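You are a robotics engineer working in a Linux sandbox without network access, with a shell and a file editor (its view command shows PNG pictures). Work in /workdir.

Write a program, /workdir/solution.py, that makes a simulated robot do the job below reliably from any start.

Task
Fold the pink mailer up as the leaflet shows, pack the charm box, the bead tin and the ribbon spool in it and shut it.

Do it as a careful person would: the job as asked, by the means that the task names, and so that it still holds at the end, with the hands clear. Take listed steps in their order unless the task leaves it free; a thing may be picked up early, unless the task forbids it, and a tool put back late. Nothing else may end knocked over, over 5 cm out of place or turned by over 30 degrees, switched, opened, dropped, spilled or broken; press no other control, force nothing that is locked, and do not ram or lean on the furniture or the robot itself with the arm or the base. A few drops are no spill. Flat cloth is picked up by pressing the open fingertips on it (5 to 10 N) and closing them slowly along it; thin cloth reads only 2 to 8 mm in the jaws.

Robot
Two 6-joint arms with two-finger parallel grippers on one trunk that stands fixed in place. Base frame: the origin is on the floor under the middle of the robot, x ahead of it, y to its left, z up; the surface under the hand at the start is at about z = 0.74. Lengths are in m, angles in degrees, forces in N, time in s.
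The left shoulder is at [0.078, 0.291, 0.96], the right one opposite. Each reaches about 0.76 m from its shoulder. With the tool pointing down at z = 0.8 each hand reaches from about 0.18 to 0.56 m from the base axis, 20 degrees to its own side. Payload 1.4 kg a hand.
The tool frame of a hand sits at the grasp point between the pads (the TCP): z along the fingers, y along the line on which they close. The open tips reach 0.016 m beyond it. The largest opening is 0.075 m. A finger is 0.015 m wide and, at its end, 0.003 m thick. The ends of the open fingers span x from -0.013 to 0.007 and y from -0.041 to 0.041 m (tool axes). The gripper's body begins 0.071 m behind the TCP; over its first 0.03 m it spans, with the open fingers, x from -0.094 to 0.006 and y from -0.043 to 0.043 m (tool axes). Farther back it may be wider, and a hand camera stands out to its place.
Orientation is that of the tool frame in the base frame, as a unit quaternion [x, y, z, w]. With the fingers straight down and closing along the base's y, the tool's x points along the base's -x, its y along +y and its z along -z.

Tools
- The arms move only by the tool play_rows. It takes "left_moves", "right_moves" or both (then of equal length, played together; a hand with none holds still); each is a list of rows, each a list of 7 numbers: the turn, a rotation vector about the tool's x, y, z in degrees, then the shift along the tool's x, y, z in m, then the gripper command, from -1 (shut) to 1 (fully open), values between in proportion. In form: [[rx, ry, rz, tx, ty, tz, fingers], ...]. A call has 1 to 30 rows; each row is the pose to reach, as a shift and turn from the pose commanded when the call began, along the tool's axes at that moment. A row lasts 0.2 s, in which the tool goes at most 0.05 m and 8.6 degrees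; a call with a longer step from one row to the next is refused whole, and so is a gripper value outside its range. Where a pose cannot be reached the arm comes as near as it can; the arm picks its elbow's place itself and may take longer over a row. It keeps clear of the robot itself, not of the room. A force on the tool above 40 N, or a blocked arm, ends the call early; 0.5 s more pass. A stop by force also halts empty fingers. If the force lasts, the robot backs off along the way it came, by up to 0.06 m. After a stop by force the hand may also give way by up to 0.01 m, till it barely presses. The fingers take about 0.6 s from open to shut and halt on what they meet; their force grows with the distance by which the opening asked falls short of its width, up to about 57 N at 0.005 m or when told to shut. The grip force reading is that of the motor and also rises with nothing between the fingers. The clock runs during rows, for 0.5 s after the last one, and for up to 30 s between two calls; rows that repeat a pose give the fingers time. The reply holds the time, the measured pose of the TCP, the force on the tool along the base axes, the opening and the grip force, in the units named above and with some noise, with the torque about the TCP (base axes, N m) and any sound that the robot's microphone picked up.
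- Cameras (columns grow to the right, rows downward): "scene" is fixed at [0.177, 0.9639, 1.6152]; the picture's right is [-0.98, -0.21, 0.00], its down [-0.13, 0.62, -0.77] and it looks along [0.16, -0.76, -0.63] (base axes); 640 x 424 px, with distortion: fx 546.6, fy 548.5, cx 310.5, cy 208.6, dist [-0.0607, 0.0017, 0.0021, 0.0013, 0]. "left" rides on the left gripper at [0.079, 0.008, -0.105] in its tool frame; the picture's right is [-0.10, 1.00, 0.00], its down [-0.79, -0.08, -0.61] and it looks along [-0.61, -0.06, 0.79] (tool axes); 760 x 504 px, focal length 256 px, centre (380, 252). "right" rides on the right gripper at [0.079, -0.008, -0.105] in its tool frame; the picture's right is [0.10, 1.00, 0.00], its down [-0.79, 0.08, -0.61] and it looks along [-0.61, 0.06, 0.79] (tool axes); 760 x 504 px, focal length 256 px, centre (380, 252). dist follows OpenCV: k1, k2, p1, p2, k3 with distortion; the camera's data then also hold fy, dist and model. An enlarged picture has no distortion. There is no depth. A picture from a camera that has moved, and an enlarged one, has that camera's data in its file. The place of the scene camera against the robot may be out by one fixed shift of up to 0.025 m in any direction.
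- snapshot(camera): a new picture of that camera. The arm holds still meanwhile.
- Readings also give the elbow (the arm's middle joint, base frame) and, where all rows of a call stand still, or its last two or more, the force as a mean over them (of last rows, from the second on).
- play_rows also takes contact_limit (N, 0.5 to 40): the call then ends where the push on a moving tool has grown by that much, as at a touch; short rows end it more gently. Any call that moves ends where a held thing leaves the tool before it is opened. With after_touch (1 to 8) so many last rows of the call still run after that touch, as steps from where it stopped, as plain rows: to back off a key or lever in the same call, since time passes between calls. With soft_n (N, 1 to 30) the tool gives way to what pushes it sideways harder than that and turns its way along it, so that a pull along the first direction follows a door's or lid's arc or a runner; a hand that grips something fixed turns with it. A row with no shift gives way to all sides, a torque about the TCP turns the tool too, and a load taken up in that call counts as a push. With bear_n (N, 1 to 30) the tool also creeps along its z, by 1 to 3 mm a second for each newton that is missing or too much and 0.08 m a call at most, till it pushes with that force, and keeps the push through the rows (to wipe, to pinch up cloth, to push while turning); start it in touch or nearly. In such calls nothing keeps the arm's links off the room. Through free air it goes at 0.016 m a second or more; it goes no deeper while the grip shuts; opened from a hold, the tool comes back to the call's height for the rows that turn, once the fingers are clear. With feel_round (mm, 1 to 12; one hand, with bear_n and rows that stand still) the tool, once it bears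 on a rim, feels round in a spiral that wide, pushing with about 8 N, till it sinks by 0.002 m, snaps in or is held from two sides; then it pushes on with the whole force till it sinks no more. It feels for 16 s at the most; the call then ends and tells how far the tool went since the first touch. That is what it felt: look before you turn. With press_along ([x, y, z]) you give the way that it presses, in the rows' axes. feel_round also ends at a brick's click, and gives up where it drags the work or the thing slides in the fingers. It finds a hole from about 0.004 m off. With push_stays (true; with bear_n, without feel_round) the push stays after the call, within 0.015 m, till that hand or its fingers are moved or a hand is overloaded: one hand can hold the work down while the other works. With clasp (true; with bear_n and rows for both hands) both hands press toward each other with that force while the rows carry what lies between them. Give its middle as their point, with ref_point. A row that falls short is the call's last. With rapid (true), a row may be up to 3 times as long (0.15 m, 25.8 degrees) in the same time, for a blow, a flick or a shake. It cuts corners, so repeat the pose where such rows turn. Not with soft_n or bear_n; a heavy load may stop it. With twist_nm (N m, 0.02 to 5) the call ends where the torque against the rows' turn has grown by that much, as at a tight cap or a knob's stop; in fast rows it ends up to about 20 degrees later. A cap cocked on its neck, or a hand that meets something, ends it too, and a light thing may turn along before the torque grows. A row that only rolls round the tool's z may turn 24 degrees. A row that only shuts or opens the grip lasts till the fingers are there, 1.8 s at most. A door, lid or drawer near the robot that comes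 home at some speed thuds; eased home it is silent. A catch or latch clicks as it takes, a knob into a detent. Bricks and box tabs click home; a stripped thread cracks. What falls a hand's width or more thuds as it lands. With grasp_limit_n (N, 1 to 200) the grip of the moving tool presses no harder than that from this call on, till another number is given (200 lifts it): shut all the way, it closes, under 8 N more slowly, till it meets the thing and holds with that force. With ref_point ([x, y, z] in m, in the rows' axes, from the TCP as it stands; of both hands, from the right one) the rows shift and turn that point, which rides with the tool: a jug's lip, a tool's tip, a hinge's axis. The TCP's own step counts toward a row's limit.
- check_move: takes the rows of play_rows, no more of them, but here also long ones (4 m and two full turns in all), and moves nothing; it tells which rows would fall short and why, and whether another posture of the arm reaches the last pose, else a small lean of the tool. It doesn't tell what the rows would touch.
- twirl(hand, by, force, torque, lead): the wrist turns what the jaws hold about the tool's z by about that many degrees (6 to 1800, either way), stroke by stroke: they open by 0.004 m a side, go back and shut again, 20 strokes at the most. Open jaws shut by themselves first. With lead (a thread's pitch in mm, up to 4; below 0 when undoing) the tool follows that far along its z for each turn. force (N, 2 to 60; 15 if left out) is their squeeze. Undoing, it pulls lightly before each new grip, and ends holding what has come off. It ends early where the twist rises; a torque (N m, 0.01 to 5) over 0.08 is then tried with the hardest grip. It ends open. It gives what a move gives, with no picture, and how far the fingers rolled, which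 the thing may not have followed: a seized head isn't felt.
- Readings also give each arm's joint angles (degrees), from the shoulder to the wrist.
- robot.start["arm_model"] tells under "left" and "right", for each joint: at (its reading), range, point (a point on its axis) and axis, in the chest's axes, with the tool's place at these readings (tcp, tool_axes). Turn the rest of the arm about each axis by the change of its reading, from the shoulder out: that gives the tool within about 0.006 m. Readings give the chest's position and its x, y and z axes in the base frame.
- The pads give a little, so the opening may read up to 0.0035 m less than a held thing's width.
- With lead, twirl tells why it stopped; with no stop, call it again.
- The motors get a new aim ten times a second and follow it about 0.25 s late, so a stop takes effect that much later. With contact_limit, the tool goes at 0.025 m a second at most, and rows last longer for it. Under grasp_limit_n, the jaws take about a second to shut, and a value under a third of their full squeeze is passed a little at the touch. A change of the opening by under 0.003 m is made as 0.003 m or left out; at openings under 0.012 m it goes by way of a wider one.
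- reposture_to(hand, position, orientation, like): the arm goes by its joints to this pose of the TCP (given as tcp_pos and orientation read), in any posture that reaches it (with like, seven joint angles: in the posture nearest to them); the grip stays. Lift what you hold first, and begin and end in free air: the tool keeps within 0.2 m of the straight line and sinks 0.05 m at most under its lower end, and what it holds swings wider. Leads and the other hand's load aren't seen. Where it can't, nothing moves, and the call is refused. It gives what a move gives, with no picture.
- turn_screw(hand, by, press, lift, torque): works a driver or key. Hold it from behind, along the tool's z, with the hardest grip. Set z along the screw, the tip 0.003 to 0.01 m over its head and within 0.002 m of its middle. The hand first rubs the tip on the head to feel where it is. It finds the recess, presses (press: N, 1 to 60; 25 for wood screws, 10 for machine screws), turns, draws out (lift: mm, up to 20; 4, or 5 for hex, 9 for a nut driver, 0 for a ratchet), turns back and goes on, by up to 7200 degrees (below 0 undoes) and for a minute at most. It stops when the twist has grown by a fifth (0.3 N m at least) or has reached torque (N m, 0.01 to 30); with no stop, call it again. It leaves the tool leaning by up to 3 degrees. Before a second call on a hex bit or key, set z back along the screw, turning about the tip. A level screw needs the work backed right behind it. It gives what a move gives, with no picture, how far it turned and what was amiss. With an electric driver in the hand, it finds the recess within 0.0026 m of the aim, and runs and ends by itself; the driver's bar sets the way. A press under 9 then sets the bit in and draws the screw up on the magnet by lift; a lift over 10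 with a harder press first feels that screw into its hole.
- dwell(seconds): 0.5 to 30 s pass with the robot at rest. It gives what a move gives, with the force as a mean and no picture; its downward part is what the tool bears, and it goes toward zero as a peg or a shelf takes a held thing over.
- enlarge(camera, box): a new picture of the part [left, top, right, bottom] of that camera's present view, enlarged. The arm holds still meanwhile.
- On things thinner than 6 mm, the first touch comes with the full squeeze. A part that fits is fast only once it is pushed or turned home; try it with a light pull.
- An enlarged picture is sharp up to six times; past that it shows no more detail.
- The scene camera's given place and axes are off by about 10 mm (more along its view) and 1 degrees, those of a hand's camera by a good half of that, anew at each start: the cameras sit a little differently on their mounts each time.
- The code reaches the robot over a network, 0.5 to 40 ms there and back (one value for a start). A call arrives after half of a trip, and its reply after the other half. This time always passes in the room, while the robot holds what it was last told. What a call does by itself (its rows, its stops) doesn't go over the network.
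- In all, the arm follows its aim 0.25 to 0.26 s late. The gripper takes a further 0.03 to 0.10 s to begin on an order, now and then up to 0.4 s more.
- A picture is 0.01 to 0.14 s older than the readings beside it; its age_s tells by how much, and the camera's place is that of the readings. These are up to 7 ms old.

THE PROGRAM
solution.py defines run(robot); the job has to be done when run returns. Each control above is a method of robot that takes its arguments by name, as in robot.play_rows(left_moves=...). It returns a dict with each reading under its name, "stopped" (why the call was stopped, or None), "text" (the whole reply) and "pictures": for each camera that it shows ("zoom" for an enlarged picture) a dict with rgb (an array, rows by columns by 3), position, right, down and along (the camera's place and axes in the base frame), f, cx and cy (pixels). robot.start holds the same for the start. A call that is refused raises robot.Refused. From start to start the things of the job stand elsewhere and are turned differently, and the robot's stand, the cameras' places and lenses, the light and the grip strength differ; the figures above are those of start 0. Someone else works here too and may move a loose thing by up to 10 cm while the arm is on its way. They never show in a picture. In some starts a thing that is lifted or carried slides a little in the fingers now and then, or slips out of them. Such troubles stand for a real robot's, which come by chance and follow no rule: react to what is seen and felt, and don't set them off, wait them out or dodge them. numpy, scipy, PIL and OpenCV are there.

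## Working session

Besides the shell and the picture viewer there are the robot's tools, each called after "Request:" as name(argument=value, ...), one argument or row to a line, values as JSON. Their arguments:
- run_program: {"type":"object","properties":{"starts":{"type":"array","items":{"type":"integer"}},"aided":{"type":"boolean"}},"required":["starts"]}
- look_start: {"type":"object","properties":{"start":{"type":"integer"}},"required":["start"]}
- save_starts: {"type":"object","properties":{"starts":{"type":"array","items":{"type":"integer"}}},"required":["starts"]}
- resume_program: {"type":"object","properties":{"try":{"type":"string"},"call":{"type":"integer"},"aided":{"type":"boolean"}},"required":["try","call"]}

Start 0 reads:
clock: 0.0
left_tcp_pos: [0.2951, 0.1583, 0.9812]
left_orientation: [0.002, 1.0, 0.003, 0.005]
left_contact_force: [-0.4, -0.9, 0.5]
left_moment: [0.04, 0.01, -0.01]
left_gripper_width: 0.075
left_finger_force: 0.1
left_joint angles: [27.2, 8.6, 0.0, 94.9, 76.1, 90.4, 27.0]
left_elbow: [0.1131, 0.2729, 1.2209]
right_tcp_pos: [0.2658, -0.0579, 0.9936]
right_orientation: [-0.003, 1.0, 0.006, 0.0]
right_contact_force: [0.0, 1.1, -0.8]
right_moment: [0.05, -0.03, 0.04]
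right_gripper_width: 0.075
right_finger_force: 0.0
right_joint angles: [43.9, 16.5, 0.0, 82.6, 80.5, 89.5, 43.6]
right_elbow: [0.128, -0.2339, 1.2129]
chest position: [-0.0, -0.0001, 0.96]
chest axes: [[1.0, 0.0004, 0.0], [-0.0004, 1.0, 0.0], [0.0, 0.0, 1.0]]
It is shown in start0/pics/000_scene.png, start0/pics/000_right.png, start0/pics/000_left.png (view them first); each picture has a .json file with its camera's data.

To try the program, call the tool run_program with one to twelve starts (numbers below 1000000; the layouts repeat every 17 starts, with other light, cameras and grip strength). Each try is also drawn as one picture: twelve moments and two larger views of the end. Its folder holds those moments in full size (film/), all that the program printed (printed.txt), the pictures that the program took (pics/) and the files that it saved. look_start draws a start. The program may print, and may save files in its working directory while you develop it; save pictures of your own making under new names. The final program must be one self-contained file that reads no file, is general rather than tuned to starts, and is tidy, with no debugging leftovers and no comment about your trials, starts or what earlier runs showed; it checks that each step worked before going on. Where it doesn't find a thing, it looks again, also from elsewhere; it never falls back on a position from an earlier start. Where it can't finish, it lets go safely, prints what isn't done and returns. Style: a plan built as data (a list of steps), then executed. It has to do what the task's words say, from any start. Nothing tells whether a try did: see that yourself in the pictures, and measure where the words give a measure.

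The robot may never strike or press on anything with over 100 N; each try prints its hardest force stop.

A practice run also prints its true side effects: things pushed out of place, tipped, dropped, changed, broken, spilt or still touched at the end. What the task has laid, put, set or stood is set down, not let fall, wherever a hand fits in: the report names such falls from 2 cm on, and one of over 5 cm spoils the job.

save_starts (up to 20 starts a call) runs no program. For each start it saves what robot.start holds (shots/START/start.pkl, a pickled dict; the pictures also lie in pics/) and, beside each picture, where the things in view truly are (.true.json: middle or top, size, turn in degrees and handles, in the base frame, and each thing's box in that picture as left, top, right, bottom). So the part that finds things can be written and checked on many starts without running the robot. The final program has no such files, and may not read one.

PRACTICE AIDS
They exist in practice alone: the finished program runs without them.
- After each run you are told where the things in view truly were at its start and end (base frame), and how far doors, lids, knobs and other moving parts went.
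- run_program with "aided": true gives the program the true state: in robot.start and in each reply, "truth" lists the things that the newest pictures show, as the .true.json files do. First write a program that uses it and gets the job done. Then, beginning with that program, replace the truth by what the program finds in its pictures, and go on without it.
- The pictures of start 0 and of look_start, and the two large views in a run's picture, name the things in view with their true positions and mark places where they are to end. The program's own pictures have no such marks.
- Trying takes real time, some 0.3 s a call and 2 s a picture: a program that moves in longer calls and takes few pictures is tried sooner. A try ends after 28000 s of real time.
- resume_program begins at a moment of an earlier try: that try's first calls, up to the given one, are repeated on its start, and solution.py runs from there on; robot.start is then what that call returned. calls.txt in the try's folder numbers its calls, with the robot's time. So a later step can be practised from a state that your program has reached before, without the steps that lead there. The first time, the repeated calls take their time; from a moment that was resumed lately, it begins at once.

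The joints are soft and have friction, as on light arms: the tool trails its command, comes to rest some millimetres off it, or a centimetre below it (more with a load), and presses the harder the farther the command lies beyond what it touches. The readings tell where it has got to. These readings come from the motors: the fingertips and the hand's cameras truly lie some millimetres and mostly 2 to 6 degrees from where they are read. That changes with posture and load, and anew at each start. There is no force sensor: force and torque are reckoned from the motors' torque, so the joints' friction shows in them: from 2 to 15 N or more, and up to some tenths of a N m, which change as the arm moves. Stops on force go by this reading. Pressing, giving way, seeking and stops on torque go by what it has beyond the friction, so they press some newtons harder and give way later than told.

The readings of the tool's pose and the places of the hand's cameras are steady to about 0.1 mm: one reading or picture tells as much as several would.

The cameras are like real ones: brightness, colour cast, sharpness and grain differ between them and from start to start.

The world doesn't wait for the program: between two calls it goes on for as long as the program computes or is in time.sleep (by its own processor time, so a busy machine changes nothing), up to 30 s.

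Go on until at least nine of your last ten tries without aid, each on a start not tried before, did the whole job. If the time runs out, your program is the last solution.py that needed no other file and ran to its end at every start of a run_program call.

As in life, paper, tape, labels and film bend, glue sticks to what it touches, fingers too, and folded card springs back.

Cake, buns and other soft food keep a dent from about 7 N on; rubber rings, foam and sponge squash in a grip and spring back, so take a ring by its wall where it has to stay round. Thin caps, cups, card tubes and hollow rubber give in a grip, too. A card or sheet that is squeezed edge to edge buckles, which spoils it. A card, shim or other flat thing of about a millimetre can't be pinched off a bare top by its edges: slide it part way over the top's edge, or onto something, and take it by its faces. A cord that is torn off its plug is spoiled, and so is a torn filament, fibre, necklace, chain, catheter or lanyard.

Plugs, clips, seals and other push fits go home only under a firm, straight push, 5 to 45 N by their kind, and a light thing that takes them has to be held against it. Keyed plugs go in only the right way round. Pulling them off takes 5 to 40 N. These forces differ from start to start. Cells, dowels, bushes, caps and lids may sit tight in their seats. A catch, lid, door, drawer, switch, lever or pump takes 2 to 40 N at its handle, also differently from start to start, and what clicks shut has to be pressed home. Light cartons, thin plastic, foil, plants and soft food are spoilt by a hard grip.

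```bash
cd /workdir; ls -laR . | head -50; cat start0/pics/*.json; nproc; free -g; python3 -V
```

```text
.:
total 16
drwxr-xr-x  4 agent agent 4096 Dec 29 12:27 .
drwxr-xr-x 22 root  root  4096 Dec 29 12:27 ..
drwxr-xr-x  2 agent agent 4096 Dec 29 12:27 pics
drwxr-xr-x  3 agent agent 4096 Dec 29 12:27 start0

./pics:
total 8
drwxr-xr-x 2 agent agent 4096 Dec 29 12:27 .
drwxr-xr-x 4 agent agent 4096 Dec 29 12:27 ..

./start0:
total 12
drwxr-xr-x 3 agent agent 4096 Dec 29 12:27 .
drwxr-xr-x 4 agent agent 4096 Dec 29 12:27 ..
drwxr-xr-x 2 agent agent 4096 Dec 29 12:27 pics

./start0/pics:
total 1544
drwxr-xr-x 2 agent agent   4096 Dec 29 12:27 .
drwxr-xr-x 3 agent agent   4096 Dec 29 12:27 ..
-rw-r--r-- 1 agent agent    197 Jan  1  1970 000_left.json
-rw-r--r-- 1 agent agent 592874 Jan  1  1970 000_left.png
-rw-r--r-- 1 agent agent    195 Jan  1  1970 000_right.json
-rw-r--r-- 1 agent agent 545388 Jan  1  1970 000_right.png
-rw-r--r-- 1 agent agent    275 Jan  1  1970 000_scene.json
-rw-r--r-- 1 agent agent 414280 Jan  1  1970 000_scene.png
{"position": [0.2146, 0.1657, 1.0855], "right": [0.1021, 0.9948, 0.0047], "down": [0.7817, -0.083, 0.6182], "along": [0.6152, -0.0594, -0.786], "f": 256.1, "cx": 380.0, "cy": 252.0, "age_s": 0.049}{"position": [0.1877, -0.0667, 1.098], "right": [-0.1029, 0.9947, 0.0111], "down": [0.7865, 0.0745, 0.6131], "along": [0.6089, 0.0718, -0.79], "f": 256.1, "cx": 380.0, "cy": 252.0, "age_s": 0.04}{"position": [0.177, 0.9639, 1.6152], "right": [-0.9779, -0.209, 0.0], "down": [-0.1324, 0.6197, -0.7736], "along": [0.1617, -0.7565, -0.6337], "f": 546.6, "cx": 310.5, "cy": 208.6, "fy": 548.5, "dist": [-0.0607, 0.0017, 0.0021, 0.0013, 0], "model": "radial", "age_s": 0.032}2
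               total        used        free      shared  buff/cache   available
Mem:               3           0           3           0           0           3
Swap:              0           0           0
Python 3.13.15
```

View /workdir/start0/pics/000_scene.png

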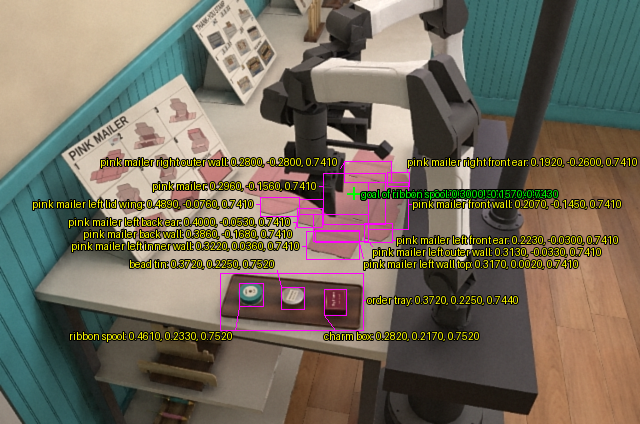

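View /workdir/start0/pics/000_left.png

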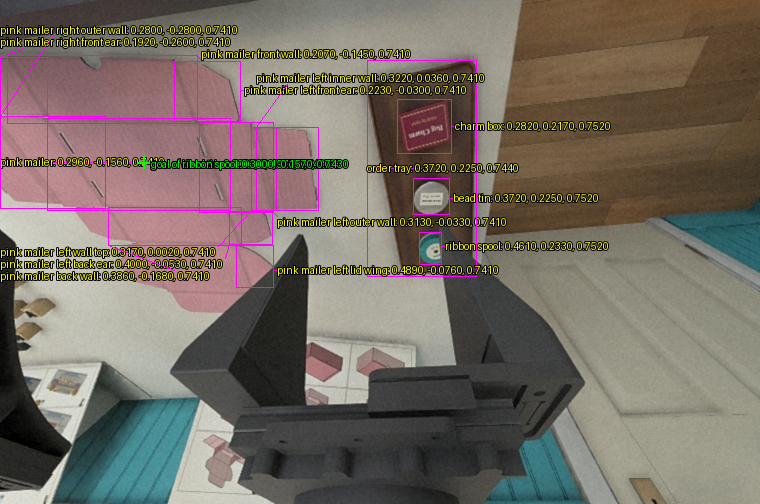

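View /workdir/start0/pics/000_right.png

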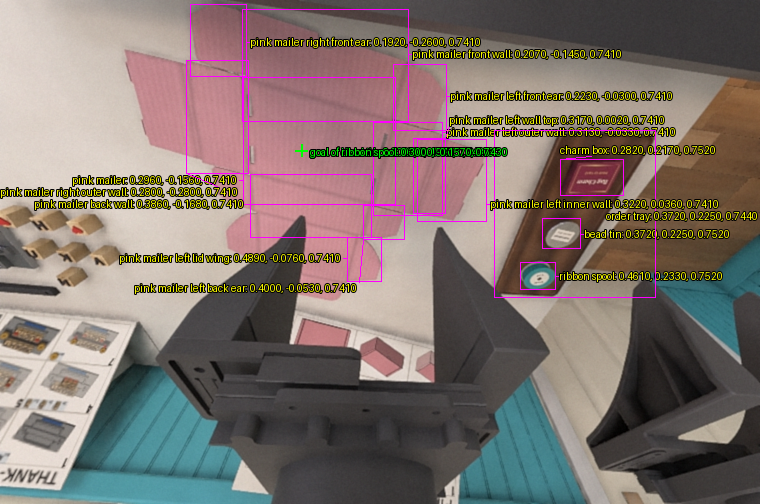

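Request:
save_starts(
  starts=[0,1,2,3,4,5,6,7,8,9,10,11,12,13,14,15,16],
)

```text
shots/0: start.pkl, pics/000_scene.true.json, pics/000_right.true.json, pics/000_left.true.json
shots/1: start.pkl, pics/000_scene.true.json, pics/000_right.true.json, pics/000_left.true.json
shots/2: start.pkl, pics/000_scene.true.json, pics/000_right.true.json, pics/000_left.true.json
shots/3: start.pkl, pics/000_scene.true.json, pics/000_right.true.json, pics/000_left.true.json
shots/4: start.pkl, pics/000_scene.true.json, pics/000_right.true.json, pics/000_left.true.json
shots/5: start.pkl, pics/000_scene.true.json, pics/000_right.true.json, pics/000_left.true.json
shots/6: start.pkl, pics/000_scene.true.json, pics/000_right.true.json, pics/000_left.true.json
shots/7: start.pkl, pics/000_scene.true.json, pics/000_right.true.json, pics/000_left.true.json
shots/8: start.pkl, pics/000_scene.true.json, pics/000_right.true.json, pics/000_left.true.json
shots/9: start.pkl, pics/000_scene.true.json, pics/000_right.true.json, pics/000_left.true.json
shots/10: start.pkl, pics/000_scene.true.json, pics/000_right.true.json, pics/000_left.true.json
shots/11: start.pkl, pics/000_scene.true.json, pics/000_right.true.json, pics/000_left.true.json
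shots/12: start.pkl, pics/000_scene.true.json, pics/000_right.true.json, pics/000_left.true.json
shots/13: start.pkl, pics/000_scene.true.json, pics/000_right.true.json, pics/000_left.true.json
shots/14: start.pkl, pics/000_scene.true.json, pics/000_right.true.json, pics/000_left.true.json
shots/15: start.pkl, pics/000_scene.true.json, pics/000_right.true.json, pics/000_left.true.json
shots/16: start.pkl, pics/000_scene.true.json, pics/000_right.true.json, pics/000_left.true.json
```

```bash
cd /workdir; ls shots/0/pics; cat shots/0/pics/000_right.true.json; echo; python3 -c "
import pickle
d=pickle.load(open('shots/0/start.pkl','rb'))
for k,v in d.items():
    if k=='pictures':
        for c,p in v.items(): print(c,{a:(b if a!='rgb' else b.shape) for a,b in p.items()})
    else: print(k,':',v)
"; pip list 2>/dev/null
```

```text
000_left.json
000_left.png
000_left.true.json
000_right.json
000_right.png
000_right.true.json
000_scene.json
000_scene.png
000_scene.true.json
{"time_s": 0.0, "things": [{"name": "pink mailer", "centre": [0.296, -0.156, 0.741], "size": [0.186, 0.118, 0.003], "yaw": -98.0, "tilt": 0, "foot_top_z": [0.74, 0.743], "box": [243, 77, 395, 204]}, {"name": "charm box", "centre": [0.282, 0.217, 0.752], "size": [0.056, 0.044, 0.017], "yaw": -81.0, "tilt": 0, "foot_top_z": [0.744, 0.761], "box": [560, 159, 623, 195]}, {"name": "pink mailer inside", "top": [0.3, -0.157, 0.743], "size": [0.142, 0.091], "yaw": -98.0}, {"name": "bead tin", "centre": [0.372, 0.225, 0.752], "size": [0.048, 0.048, 0.017], "yaw": -95.0, "tilt": 0, "foot_top_z": [0.744, 0.761], "box": [542, 218, 580, 248]}, {"name": "ribbon spool", "centre": [0.461, 0.233, 0.752], "size": [0.05, 0.05, 0.017], "yaw": -70.0, "tilt": 0, "foot_top_z": [0.744, 0.761], "box": [520, 262, 555, 289]}, {"name":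 "pink mailer left outer wall", "centre": [0.313, -0.033, 0.741], "moves": "turns", "axis": [0.99, -0.13, 0.0], "pivot": [0.308, -0.064, 0.741], "now": -0.0, "shut_open": [90.0, 0.0], "box": [373, 122, 442, 215]}, {"name": "pink mailer left front ear", "centre": [0.223, -0.03, 0.741], "handles": [[0.23, -0.01, 0.741]], "moves": "turns", "axis": [0.99, -0.13, 0.0], "pivot": [0.217, -0.055, 0.741], "now": -0.0, "shut_open": [90.0, 0.0], "box": [393, 64, 446, 130]}, {"name": "order tray", "centre": [0.372, 0.225, 0.744], "size": [0.12, 0.29, 0.009], "yaw": -85.0, "tilt": 0, "foot_top_z": [0.74, 0.749], "box": [494, 130, 655, 297]}, {"name": "pink mailer left wall top", "centre": [0.317, 0.002, 0.741], "moves": "turns", "axis": [0.99, -0.13, 0.0], "pivot": [0.317, -0.002, 0.741], "now": 0.0, "shut_open": [90.0, 0.0], "box": [413, 138, 445, 213]}, {"name": "pink mailer front wall", "centre": [0.207, -0.145, 0.741], "moves": "turns", "axis": [0.13, 0.99, 0.0], "pivot": [0.238, -0.149, 0.741], "now": 0.0, "shut_open": [90.0, 0.0], "box": [242, 9, 408, 121]}, {"name": "pink mailer left inner wall", "centre": [0.322, 0.036, 0.741], "handles": [[0.325, 0.059, 0.741]], "moves": "turns", "axis": [0.99, -0.13, 0.0], "pivot": [0.318, 0.005, 0.741], "now": 0.0, "shut_open": [90.0, 0.0], "box": [417, 139, 486, 221]}, {"name": "pink mailer left back ear", "centre": [0.4, -0.053, 0.741], "handles": [[0.399, -0.032, 0.741]], "moves": "turns", "axis": [0.99, -0.13, 0.0], "pivot": [0.398, -0.079, 0.741], "now": 0.0, "shut_open": [90.0, 0.0], "box": [363, 205, 404, 239]}, {"name": "pink mailer back wall", "centre": [0.386, -0.168, 0.741], "moves": "turns", "axis": [-0.13, -0.99, 0.0], "pivot": [0.355, -0.164, 0.741], "now": -0.0, "shut_open": [90.0, 0.0], "box": [250, 174, 371, 237]}, {"name":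 "pink mailer right front ear", "centre": [0.192, -0.26, 0.741], "handles": [[0.194, -0.281, 0.741]], "moves": "turns", "axis": [-0.99, 0.13, 0.0], "pivot": [0.194, -0.234, 0.741], "now": -0.0, "shut_open": [90.0, 0.0], "box": [190, 4, 246, 76]}, {"name": "pink mailer right outer wall", "centre": [0.28, -0.28, 0.741], "moves": "turns", "axis": [-0.99, 0.13, 0.0], "pivot": [0.284, -0.249, 0.741], "now": -0.0, "shut_open": [90.0, 0.0], "box": [186, 60, 248, 173]}, {"name": "pink mailer left lid wing", "centre": [0.489, -0.076, 0.741], "handles": [[0.504, -0.055, 0.741]], "moves": "turns", "axis": [0.99, -0.13, 0.0], "pivot": [0.483, -0.099, 0.741], "now": 0.0, "shut_open": [90.0, 0.0], "box": [347, 237, 381, 281]}]}
stopped : None
text : clock: 0.0
left_tcp_pos: [0.2951, 0.1583, 0.9812]
left_orientation: [0.002, 1.0, 0.003, 0.005]
left_contact_force: [-0.4, -0.9, 0.5]
left_moment: [0.04, 0.01, -0.01]
left_gripper_width: 0.075
left_finger_force: 0.1
left_joint angles: [27.2, 8.6, 0.0, 94.9, 76.1, 90.4, 27.0]
left_elbow: [0.1131, 0.2729, 1.2209]
right_tcp_pos: [0.2658, -0.0579, 0.9936]
right_orientation: [-0.003, 1.0, 0.006, 0.0]
right_contact_force: [0.0, 1.1, -0.8]
right_moment: [0.05, -0.03, 0.04]
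right_gripper_width: 0.075
right_finger_force: 0.0
right_joint angles: [43.9, 16.5, 0.0, 82.6, 80.5, 89.5, 43.6]
right_elbow: [0.128, -0.2339, 1.2129]
chest position: [-0.0, -0.0001, 0.96]
chest axes: [[1.0, 0.0004, 0.0], [-0.0004, 1.0, 0.0], [0.0, 0.0, 1.0]]
clock : 0.0
left_tcp_pos : [0.2951, 0.1583, 0.9812]
left_orientation : [0.002, 1.0, 0.003, 0.005]
left_contact_force : [-0.4, -0.9, 0.5]
left_moment : [0.04, 0.01, -0.01]
left_gripper_width : 0.075
left_finger_force : 0.1
left_joint angles : [27.2, 8.6, 0.0, 94.9, 76.1, 90.4, 27.0]
left_elbow : [0.1131, 0.2729, 1.2209]
right_tcp_pos : [0.2658, -0.0579, 0.9936]
right_orientation : [-0.003, 1.0, 0.006, 0.0]
right_contact_force : [0.0, 1.1, -0.8]
right_moment : [0.05, -0.03, 0.04]
right_gripper_width : 0.075
right_finger_force : 0.0
right_joint angles : [43.9, 16.5, 0.0, 82.6, 80.5, 89.5, 43.6]
right_elbow : [0.128, -0.2339, 1.2129]
chest position : [-0.0, -0.0001, 0.96]
chest axes : [[1.0, 0.0004, 0.0], [-0.0004, 1.0, 0.0], [0.0, 0.0, 1.0]]
scene {'position': array([0.177 , 0.9639, 1.6152]), 'right': array([-0.9779, -0.209 ,  0.    ]), 'down': array([-0.1324,  0.6197, -0.7736]), 'along': array([ 0.1617, -0.7565, -0.6337]), 'f': 546.6, 'cx': 310.5, 'cy': 208.6, 'fy': 548.5, 'dist': array([-0.0607,  0.0017,  0.0021,  0.0013,  0.    ]), 'model': 'radial', 'age_s': 0.032, 'rgb': (424, 640, 3)}
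right {'position': array([ 0.1877, -0.0667,  1.098 ]), 'right': array([-0.1029,  0.9947,  0.0111]), 'down': array([0.7865, 0.0745, 0.6131]), 'along': array([ 0.6089,  0.0718, -0.79  ]), 'f': 256.1, 'cx': 380.0, 'cy': 252.0, 'age_s': 0.04, 'rgb': (504, 760, 3)}
left {'position': array([0.2146, 0.1657, 1.0855]), 'right': array([0.1021, 0.9948, 0.0047]), 'down': array([ 0.7817, -0.083 ,  0.6182]), 'along': array([ 0.6152, -0.0594, -0.786 ]), 'f': 256.1, 'cx': 380.0, 'cy': 252.0, 'age_s': 0.049, 'rgb': (504, 760, 3)}
arm_model : {'left': {'at': [27.2, 8.62, 0.0, 94.94, 76.14, 90.45, 26.97], 'range': [[-148.0, 173.0], [-88.0, 118.0], [0.0, 0.0], [2.0, 175.0], [-88.0, 88.0], [2.0, 178.0], [-118.0, 118.0]], 'point': [[0.06, 0.3, -0.0409], [0.0778, 0.2908, 0.0], [0.0778, 0.2908, 0.0], [0.113, 0.2728, 0.261], [0.3373, 0.1575, 0.2619], [0.3728, 0.1392, 0.1881], [0.338, 0.1575, 0.1526]], 'axis': [[0.0, 0.0, -1.0], [0.4571, 0.8894, 0.0], [0.0, 0.0, 0.0], [0.4571, 0.8894, 0.0], [0.4571, 0.8894, 0.0], [0.8894, -0.4571, 0.0054], [-0.0083, -0.0045, 1.0]], 'slides': [False, False, False, False, False, False, False], 'tcp': [0.2951, 0.1582, 0.0213], 'tool_axes': [[-1.0, 0.0039, -0.0083], [0.0039, 1.0, 0.0045], [0.0083, 0.0045, -1.0]]}, 'right': {'at': [43.88, 16.46, 0.0, 82.6, 80.49, 89.53, 43.56], 'range': [[-148.0, 173.0], [-88.0, 118.0], [0.0, 0.0], [2.0, 175.0], [-88.0, 88.0], [2.0, 178.0], [-118.0, 118.0]], 'point': [[0.06, -0.3, -0.0409], [0.0744, -0.2861, 0.0], [0.0744, -0.2861, 0.0], [0.1283, -0.2343, 0.2532], [0.3095, -0.06, 0.2739], [0.3384, -0.0323, 0.2002], [0.31, -0.0592, 0.1646]], 'axis': [[0.0, 0.0, 1.0], [-0.6931, 0.7208, 0.0], [0.0, 0.0, 0.0], [-0.6931, 0.7208, 0.0], [-0.6931, 0.7208, 0.0], [-0.7208, -0.6931, -0.0079], [0.0, 0.0114, -0.9999]], 'slides': [False, False, False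, False, False, False, False], 'tcp': [0.266, -0.058, 0.0336], 'tool_axes': [[-1.0, -0.0056, 0.0], [-0.0056, 0.9999, 0.0114], [0.0, 0.0114, -0.9999]]}}
```

```bash
cd /workdir; python3 -c "
from PIL import Image
import numpy as np
ims=[Image.open(f'shots/{i}/pics/000_scene.png').convert('RGB') for i in range(17)]
for k in range(2):
    W=Image.new('RGB',(640*3,424*3))
    for j,im in enumerate(ims[k*9:k*9+9]): W.paste(im,((j%3)*640,(j//3)*424))
    W.save(f'/tmp/sc{k}.png')
"
```

```text
(no output)
```

View /tmp/sc0.png

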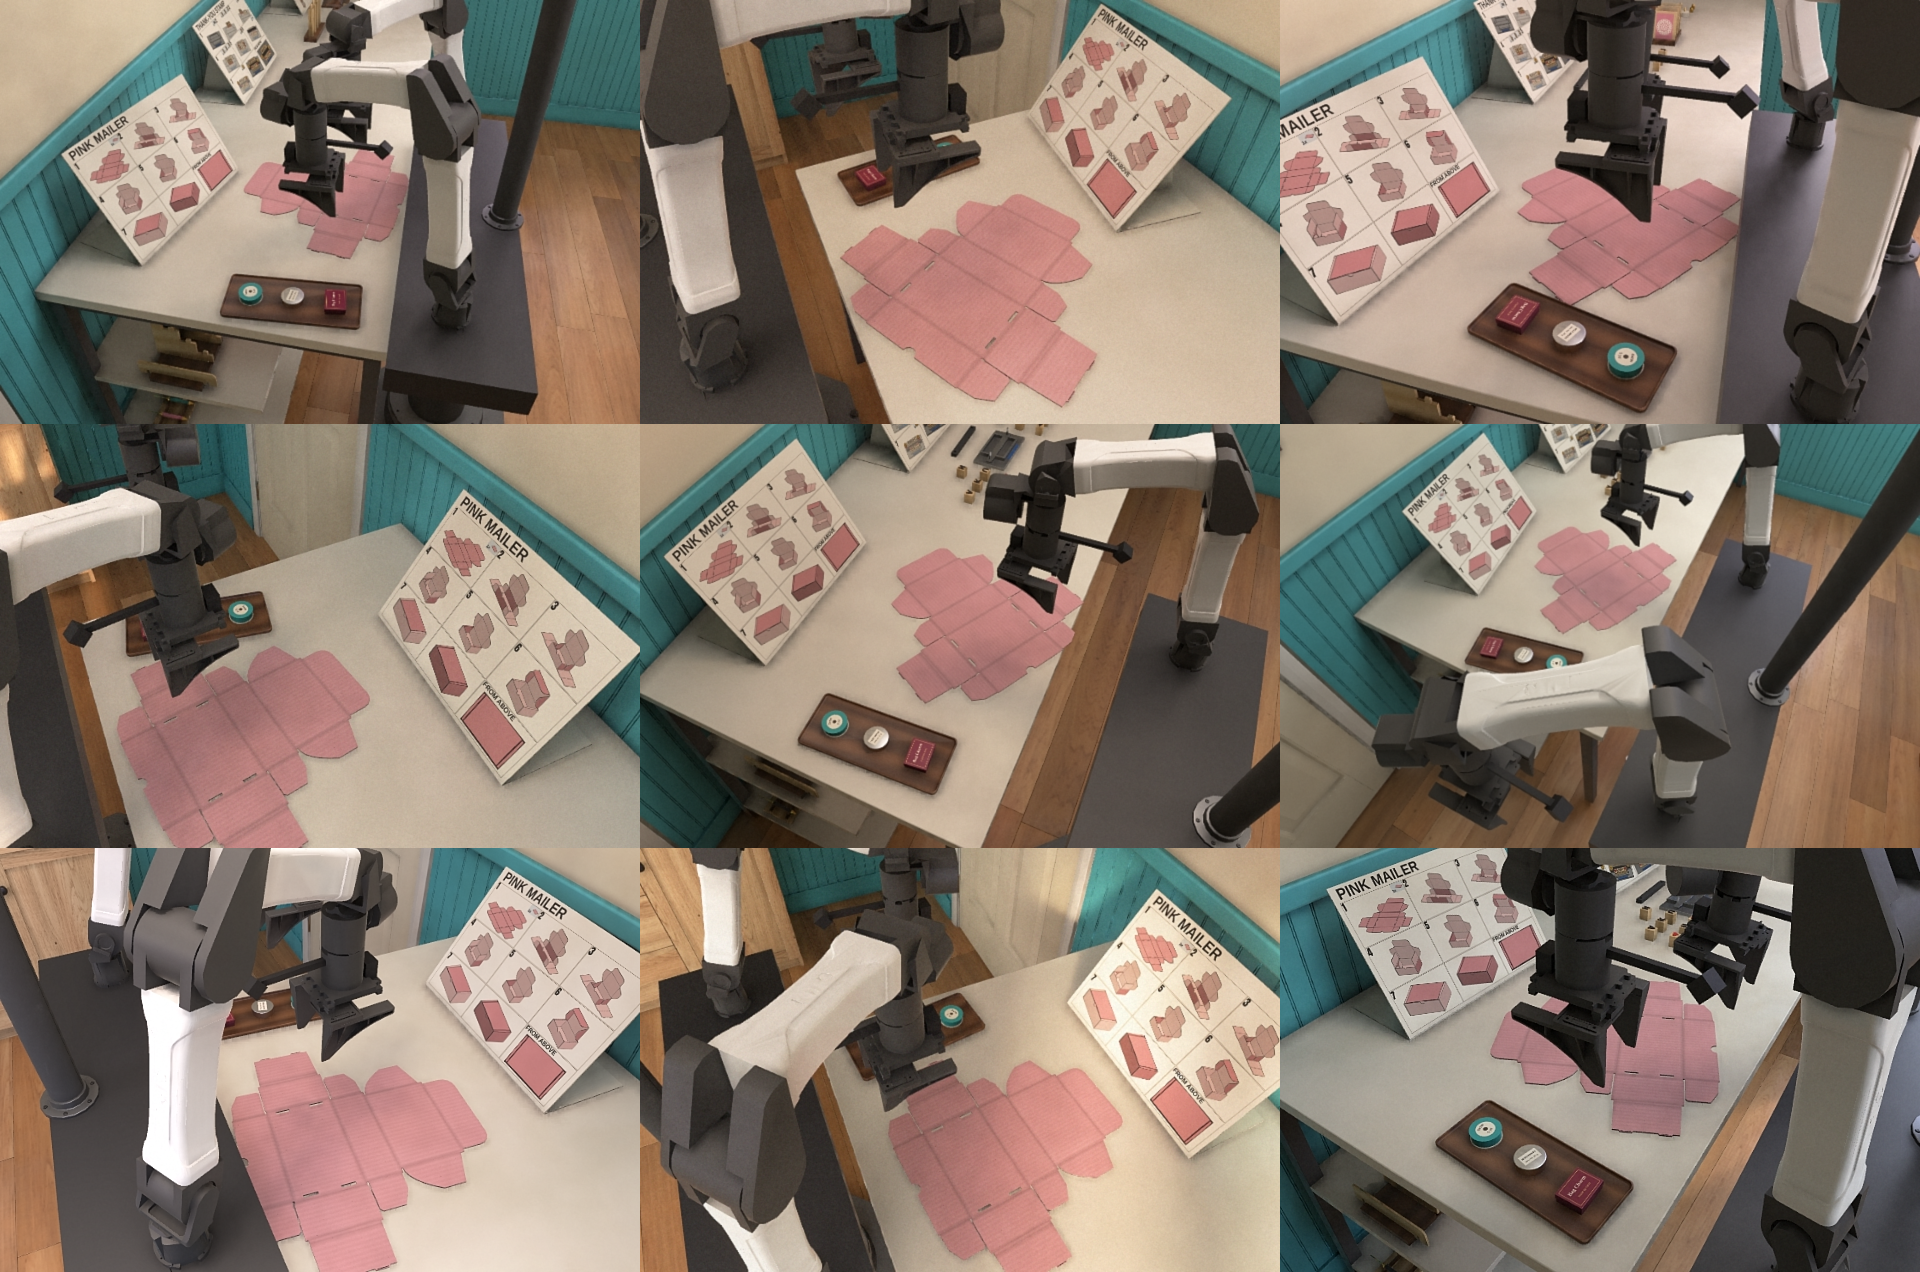

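View /tmp/sc1.png

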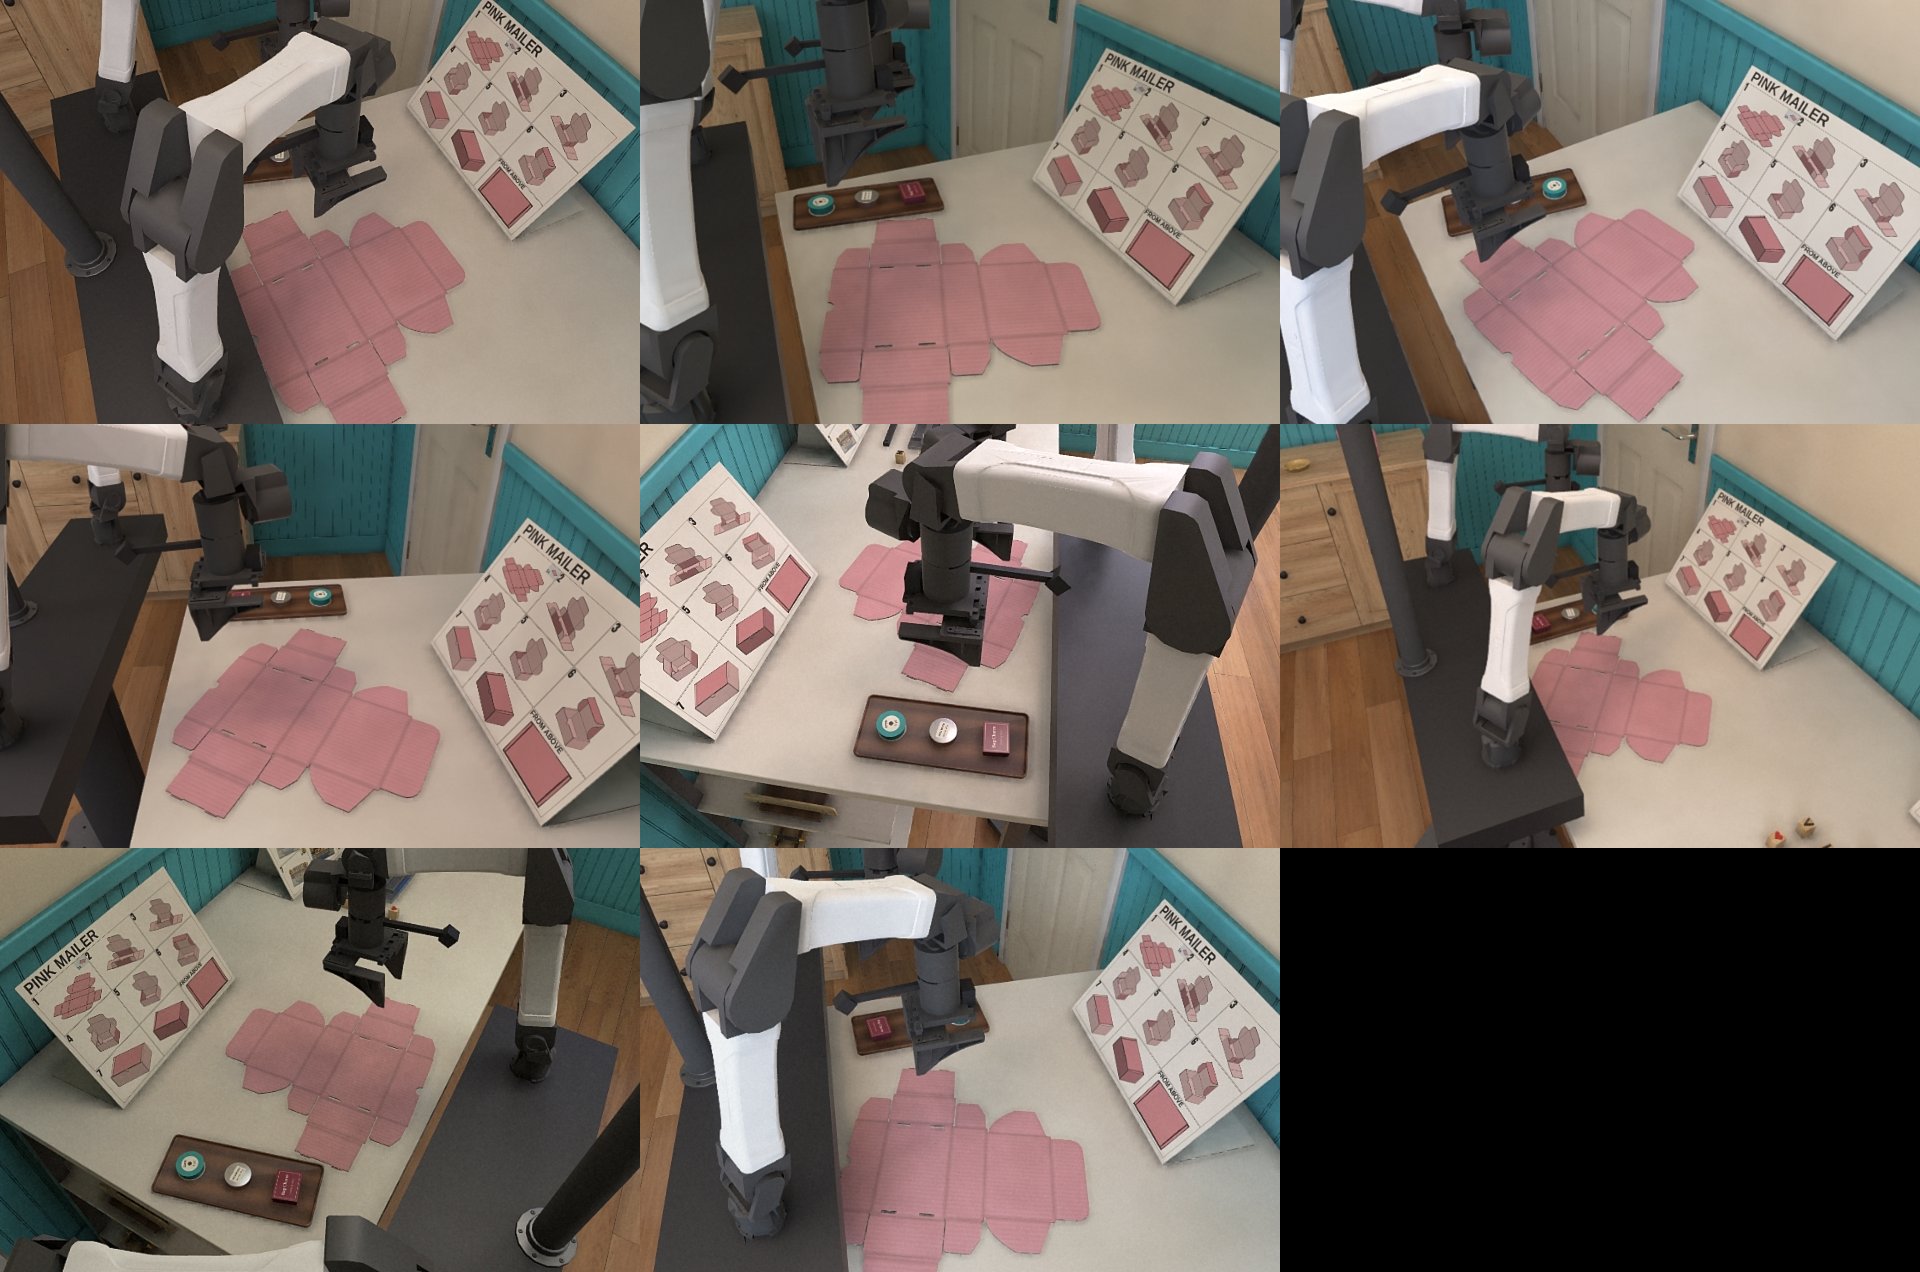

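```bash
cd /workdir; python3 -c "
import json
for i in range(17):
    T={}
    for c in ['scene','left','right']:
        for t in json.load(open(f'shots/{i}/pics/000_{c}.true.json'))['things']: T[t['name']]=t
    print(i, '|', ' | '.join(f\"{n[:12]} {T[n].get('centre',T[n].get('top'))} {T[n]['size']} {T[n]['yaw']}\" for n in ['pink mailer','pink mailer inside','order tray','charm box','bead tin','ribbon spool'] if n in T))
    if i==0: print(list(T))
    print('   other:',[n for n in T if not n.startswith('pink') and n not in ['order tray','charm box','bead tin','ribbon spool']])
"; python3 -c "import numpy,scipy,cv2,PIL;print(numpy.__version__,scipy.__version__,cv2.__version__,PIL.__version__)"; python3 -c "import matplotlib" ; python3 -c "import mujoco"; which gcc g++
```

```text
0 | pink mailer [0.296, -0.156, 0.741] [0.186, 0.118, 0.003] -98.0 | pink mailer  [0.3, -0.157, 0.743] [0.142, 0.091] -98.0 | order tray [0.372, 0.225, 0.744] [0.12, 0.29, 0.009] -85.0 | charm box [0.282, 0.217, 0.752] [0.056, 0.044, 0.017] -81.0 | bead tin [0.372, 0.225, 0.752] [0.048, 0.048, 0.017] -95.0 | ribbon spool [0.461, 0.233, 0.752] [0.05, 0.05, 0.017] -70.0
['pink mailer', 'charm box', 'pink mailer inside', 'bead tin', 'ribbon spool', 'pink mailer left outer wall', 'pink mailer left front ear', 'order tray', 'pink mailer left wall top', 'pink mailer front wall', 'pink mailer left inner wall', 'pink mailer left back ear', 'pink mailer back wall', 'pink mailer right front ear', 'pink mailer right outer wall', 'pink mailer left lid wing']
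   other: []
1 | pink mailer [0.409, -0.252, 0.741] [0.186, 0.118, 0.003] -63.0 | pink mailer  [0.412, -0.25, 0.743] [0.142, 0.091] -63.0 | order tray [0.466, 0.11, 0.744] [0.12, 0.29, 0.009] -85.0 | charm box [0.377, 0.102, 0.752] [0.056, 0.044, 0.017] -81.0 | bead tin [0.466, 0.11, 0.752] [0.048, 0.048, 0.017] -95.0 | ribbon spool [0.556, 0.118, 0.752] [0.05, 0.05, 0.017] -70.0
   other: []
2 | pink mailer [0.325, -0.088, 0.741] [0.186, 0.118, 0.003] -122.0 | pink mailer  [0.329, -0.091, 0.743] [0.142, 0.091] -122.0 | charm box [0.464, 0.179, 0.752] [0.056, 0.044, 0.017] 81.0 | bead tin [0.376, 0.199, 0.752] [0.048, 0.048, 0.017] 67.0 | ribbon spool [0.289, 0.22, 0.752] [0.05, 0.05, 0.017] 92.0
   other: []
3 | pink mailer [0.344, -0.135, 0.741] [0.186, 0.118, 0.003] -83.0 | pink mailer  [0.348, -0.134, 0.743] [0.142, 0.091] -83.0 | order tray [0.422, 0.152, 0.744] [0.12, 0.29, 0.009] -103.0 | charm box [0.335, 0.172, 0.752] [0.056, 0.044, 0.017] -99.0 | bead tin [0.422, 0.152, 0.752] [0.048, 0.048, 0.017] -113.0 | ribbon spool [0.51, 0.132, 0.752] [0.05, 0.05, 0.017] -88.0
   other: []
4 | pink mailer [0.441, -0.286, 0.741] [0.186, 0.118, 0.003] -119.0 | pink mailer  [0.444, -0.288, 0.743] [0.142, 0.091] -119.0 | charm box [0.458, 0.046, 0.752] [0.056, 0.044, 0.017] -83.0 | bead tin [0.548, 0.051, 0.752] [0.048, 0.048, 0.017] -97.0 | ribbon spool [0.638, 0.056, 0.752] [0.05, 0.05, 0.017] -72.0
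   other: []
5 | pink mailer [0.421, -0.225, 0.741] [0.186, 0.118, 0.003] -114.0 | pink mailer  [0.425, -0.227, 0.743] [0.142, 0.091] -114.0 | charm box [0.601, 0.13, 0.752] [0.056, 0.044, 0.017] 104.0 | bead tin [0.512, 0.115, 0.752] [0.048, 0.048, 0.017] 90.0 | ribbon spool [0.423, 0.099, 0.752] [0.05, 0.05, 0.017] 115.0
   other: []
6 | pink mailer [0.297, -0.157, 0.741] [0.186, 0.118, 0.003] -97.0 | pink mailer  [0.301, -0.157, 0.743] [0.142, 0.091] -97.0 | order tray [0.34, 0.211, 0.744] [0.12, 0.29, 0.009] -96.0 | charm box [0.251, 0.22, 0.752] [0.056, 0.044, 0.017] -92.0 | bead tin [0.34, 0.211, 0.752] [0.048, 0.048, 0.017] -106.0 | ribbon spool [0.43, 0.202, 0.752] [0.05, 0.05, 0.017] -81.0
   other: []
7 | pink mailer [0.389, -0.14, 0.741] [0.186, 0.118, 0.003] -85.0 | pink mailer  [0.393, -0.139, 0.743] [0.142, 0.091] -85.0 | order tray [0.392, 0.172, 0.744] [0.12, 0.29, 0.009] -84.0 | charm box [0.302, 0.163, 0.752] [0.056, 0.044, 0.017] -80.0 | bead tin [0.392, 0.172, 0.752] [0.048, 0.048, 0.017] -94.0 | ribbon spool [0.481, 0.182, 0.752] [0.05, 0.05, 0.017] -69.0
   other: []
8 | pink mailer [0.428, -0.105, 0.741] [0.186, 0.118, 0.003] -65.0 | pink mailer  [0.432, -0.103, 0.743] [0.142, 0.091] -65.0 | order tray [0.445, 0.246, 0.744] [0.12, 0.29, 0.009] -94.0 | charm box [0.355, 0.253, 0.752] [0.056, 0.044, 0.017] -90.0 | bead tin [0.445, 0.246, 0.752] [0.048, 0.048, 0.017] -104.0 | ribbon spool [0.535, 0.24, 0.752] [0.05, 0.05, 0.017] -79.0
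   other: []
9 | pink mailer [0.285, -0.196, 0.741] [0.186, 0.118, 0.003] -85.0 | pink mailer  [0.289, -0.195, 0.743] [0.142, 0.091] -85.0 | order tray [0.356, 0.168, 0.744] [0.12, 0.29, 0.009] -105.0 | charm box [0.269, 0.191, 0.752] [0.056, 0.044, 0.017] -101.0 | bead tin [0.356, 0.168, 0.752] [0.048, 0.048, 0.017] -115.0 | ribbon spool [0.443, 0.145, 0.752] [0.05, 0.05, 0.017] -90.0
   other: []
10 | pink mailer [0.352, -0.097, 0.741] [0.186, 0.118, 0.003] -107.0 | pink mailer  [0.356, -0.098, 0.743] [0.142, 0.091] -107.0 | order tray [0.363, 0.201, 0.744] [0.12, 0.29, 0.009] 83.0 | charm box [0.452, 0.19, 0.752] [0.056, 0.044, 0.017] 87.0 | bead tin [0.363, 0.201, 0.752] [0.048, 0.048, 0.017] 73.0 | ribbon spool [0.274, 0.212, 0.752] [0.05, 0.05, 0.017] 98.0
   other: []
11 | pink mailer [0.421, -0.144, 0.741] [0.186, 0.118, 0.003] -74.0 | pink mailer  [0.424, -0.142, 0.743] [0.142, 0.091] -74.0 | order tray [0.464, 0.154, 0.744] [0.12, 0.29, 0.009] -102.0 | charm box [0.376, 0.172, 0.752] [0.056, 0.044, 0.017] -98.0 | bead tin [0.464, 0.154, 0.752] [0.048, 0.048, 0.017] -112.0 | ribbon spool [0.552, 0.136, 0.752] [0.05, 0.05, 0.017] -87.0
   other: []
12 | pink mailer [0.434, -0.154, 0.741] [0.186, 0.118, 0.003] -120.0 | pink mailer  [0.438, -0.156, 0.743] [0.142, 0.091] -120.0 | charm box [0.369, 0.165, 0.752] [0.056, 0.044, 0.017] -85.0 | bead tin [0.459, 0.166, 0.752] [0.048, 0.048, 0.017] -99.0 | ribbon spool [0.549, 0.167, 0.752] [0.05, 0.05, 0.017] -74.0
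   other: []
13 | pink mailer [0.325, -0.124, 0.741] [0.186, 0.118, 0.003] -105.0 | pink mailer  [0.329, -0.125, 0.743] [0.142, 0.091] -105.0 | order tray [0.337, 0.195, 0.744] [0.12, 0.29, 0.009] -89.0 | charm box [0.247, 0.194, 0.752] [0.056, 0.044, 0.017] -85.0 | bead tin [0.337, 0.195, 0.752] [0.048, 0.048, 0.017] -99.0 | ribbon spool [0.427, 0.196, 0.752] [0.05, 0.05, 0.017] -74.0
   other: []
14 | pink mailer [0.275, -0.115, 0.741] [0.186, 0.118, 0.003] -127.0 | pink mailer  [0.279, -0.117, 0.743] [0.142, 0.091] -127.0 | charm box [0.271, 0.158, 0.752] [0.056, 0.044, 0.017] -84.0 | bead tin [0.36, 0.162, 0.752] [0.048, 0.048, 0.017] -98.0 | ribbon spool [0.45, 0.165, 0.752] [0.05, 0.05, 0.017] -73.0
   other: []
15 | pink mailer [0.35, -0.231, 0.741] [0.186, 0.118, 0.003] -85.0 | pink mailer  [0.354, -0.231, 0.743] [0.142, 0.091] -85.0 | charm box [0.353, 0.071, 0.752] [0.056, 0.044, 0.017] -70.0 | bead tin [0.44, 0.096, 0.752] [0.048, 0.048, 0.017] -84.0 | ribbon spool [0.526, 0.121, 0.752] [0.05, 0.05, 0.017] -59.0
   other: []
16 | pink mailer [0.284, -0.196, 0.741] [0.186, 0.118, 0.003] -107.0 | pink mailer  [0.288, -0.197, 0.743] [0.142, 0.091] -107.0 | order tray [0.355, 0.154, 0.744] [0.12, 0.29, 0.009] -87.0 | charm box [0.266, 0.15, 0.752] [0.056, 0.044, 0.017] -83.0 | bead tin [0.355, 0.154, 0.752] [0.048, 0.048, 0.017] -97.0 | ribbon spool [0.445, 0.158, 0.752] [0.05, 0.05, 0.017] -72.0
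   other: []
2.3.5 1.16.1 4.12.0 12.3.0Traceback (most recent call last):
  File "<string>", line 1, in <module>
    import matplotlib
ModuleNotFoundError: No module named 'matplotlib'
which: no gcc in (/usr/local/sbin:/usr/local/bin:/usr/sbin:/usr/bin:/sbin:/bin)
which: no g++ in (/usr/local/sbin:/usr/local/bin:/usr/sbin:/usr/bin:/sbin:/bin)
```

```bash
cd /workdir; cat > solution.py <<'EOF'
import numpy as np, json
from PIL import Image
def run(robot):
    print([a for a in dir(robot) if not a.startswith('_')])
    print(json.dumps(robot.start.get('truth'))[:6000])
    r=robot.enlarge(camera='scene', box=[380,55,640,345])
    print(r['text'])
    print({k:(v if k!='rgb' else v.shape) for k,v in r['pictures']['zoom'].items()})
    for b in ([430,80,540,160],[490,110,600,190],[540,140,640,230],[405,120,515,200],[470,160,580,240],[510,190,620,290],[385,160,495,240],[420,190,530,280],[480,230,590,335]):
        r=robot.enlarge(camera='scene', box=b)
    r=robot.enlarge(camera='scene', box=[160,190,440,424])
    r=robot.enlarge(camera='scene', box=[170,280,330,424])
    r=robot.enlarge(camera='scene', box=[170,200,330,340])
    r=robot.enlarge(camera='scene', box=[280,190,440,330])
    r=robot.snapshot(camera='right')
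    print(r.keys())
    print(json.dumps(r.get('truth'))[:6000])
EOF
```

```text
(no output)
```

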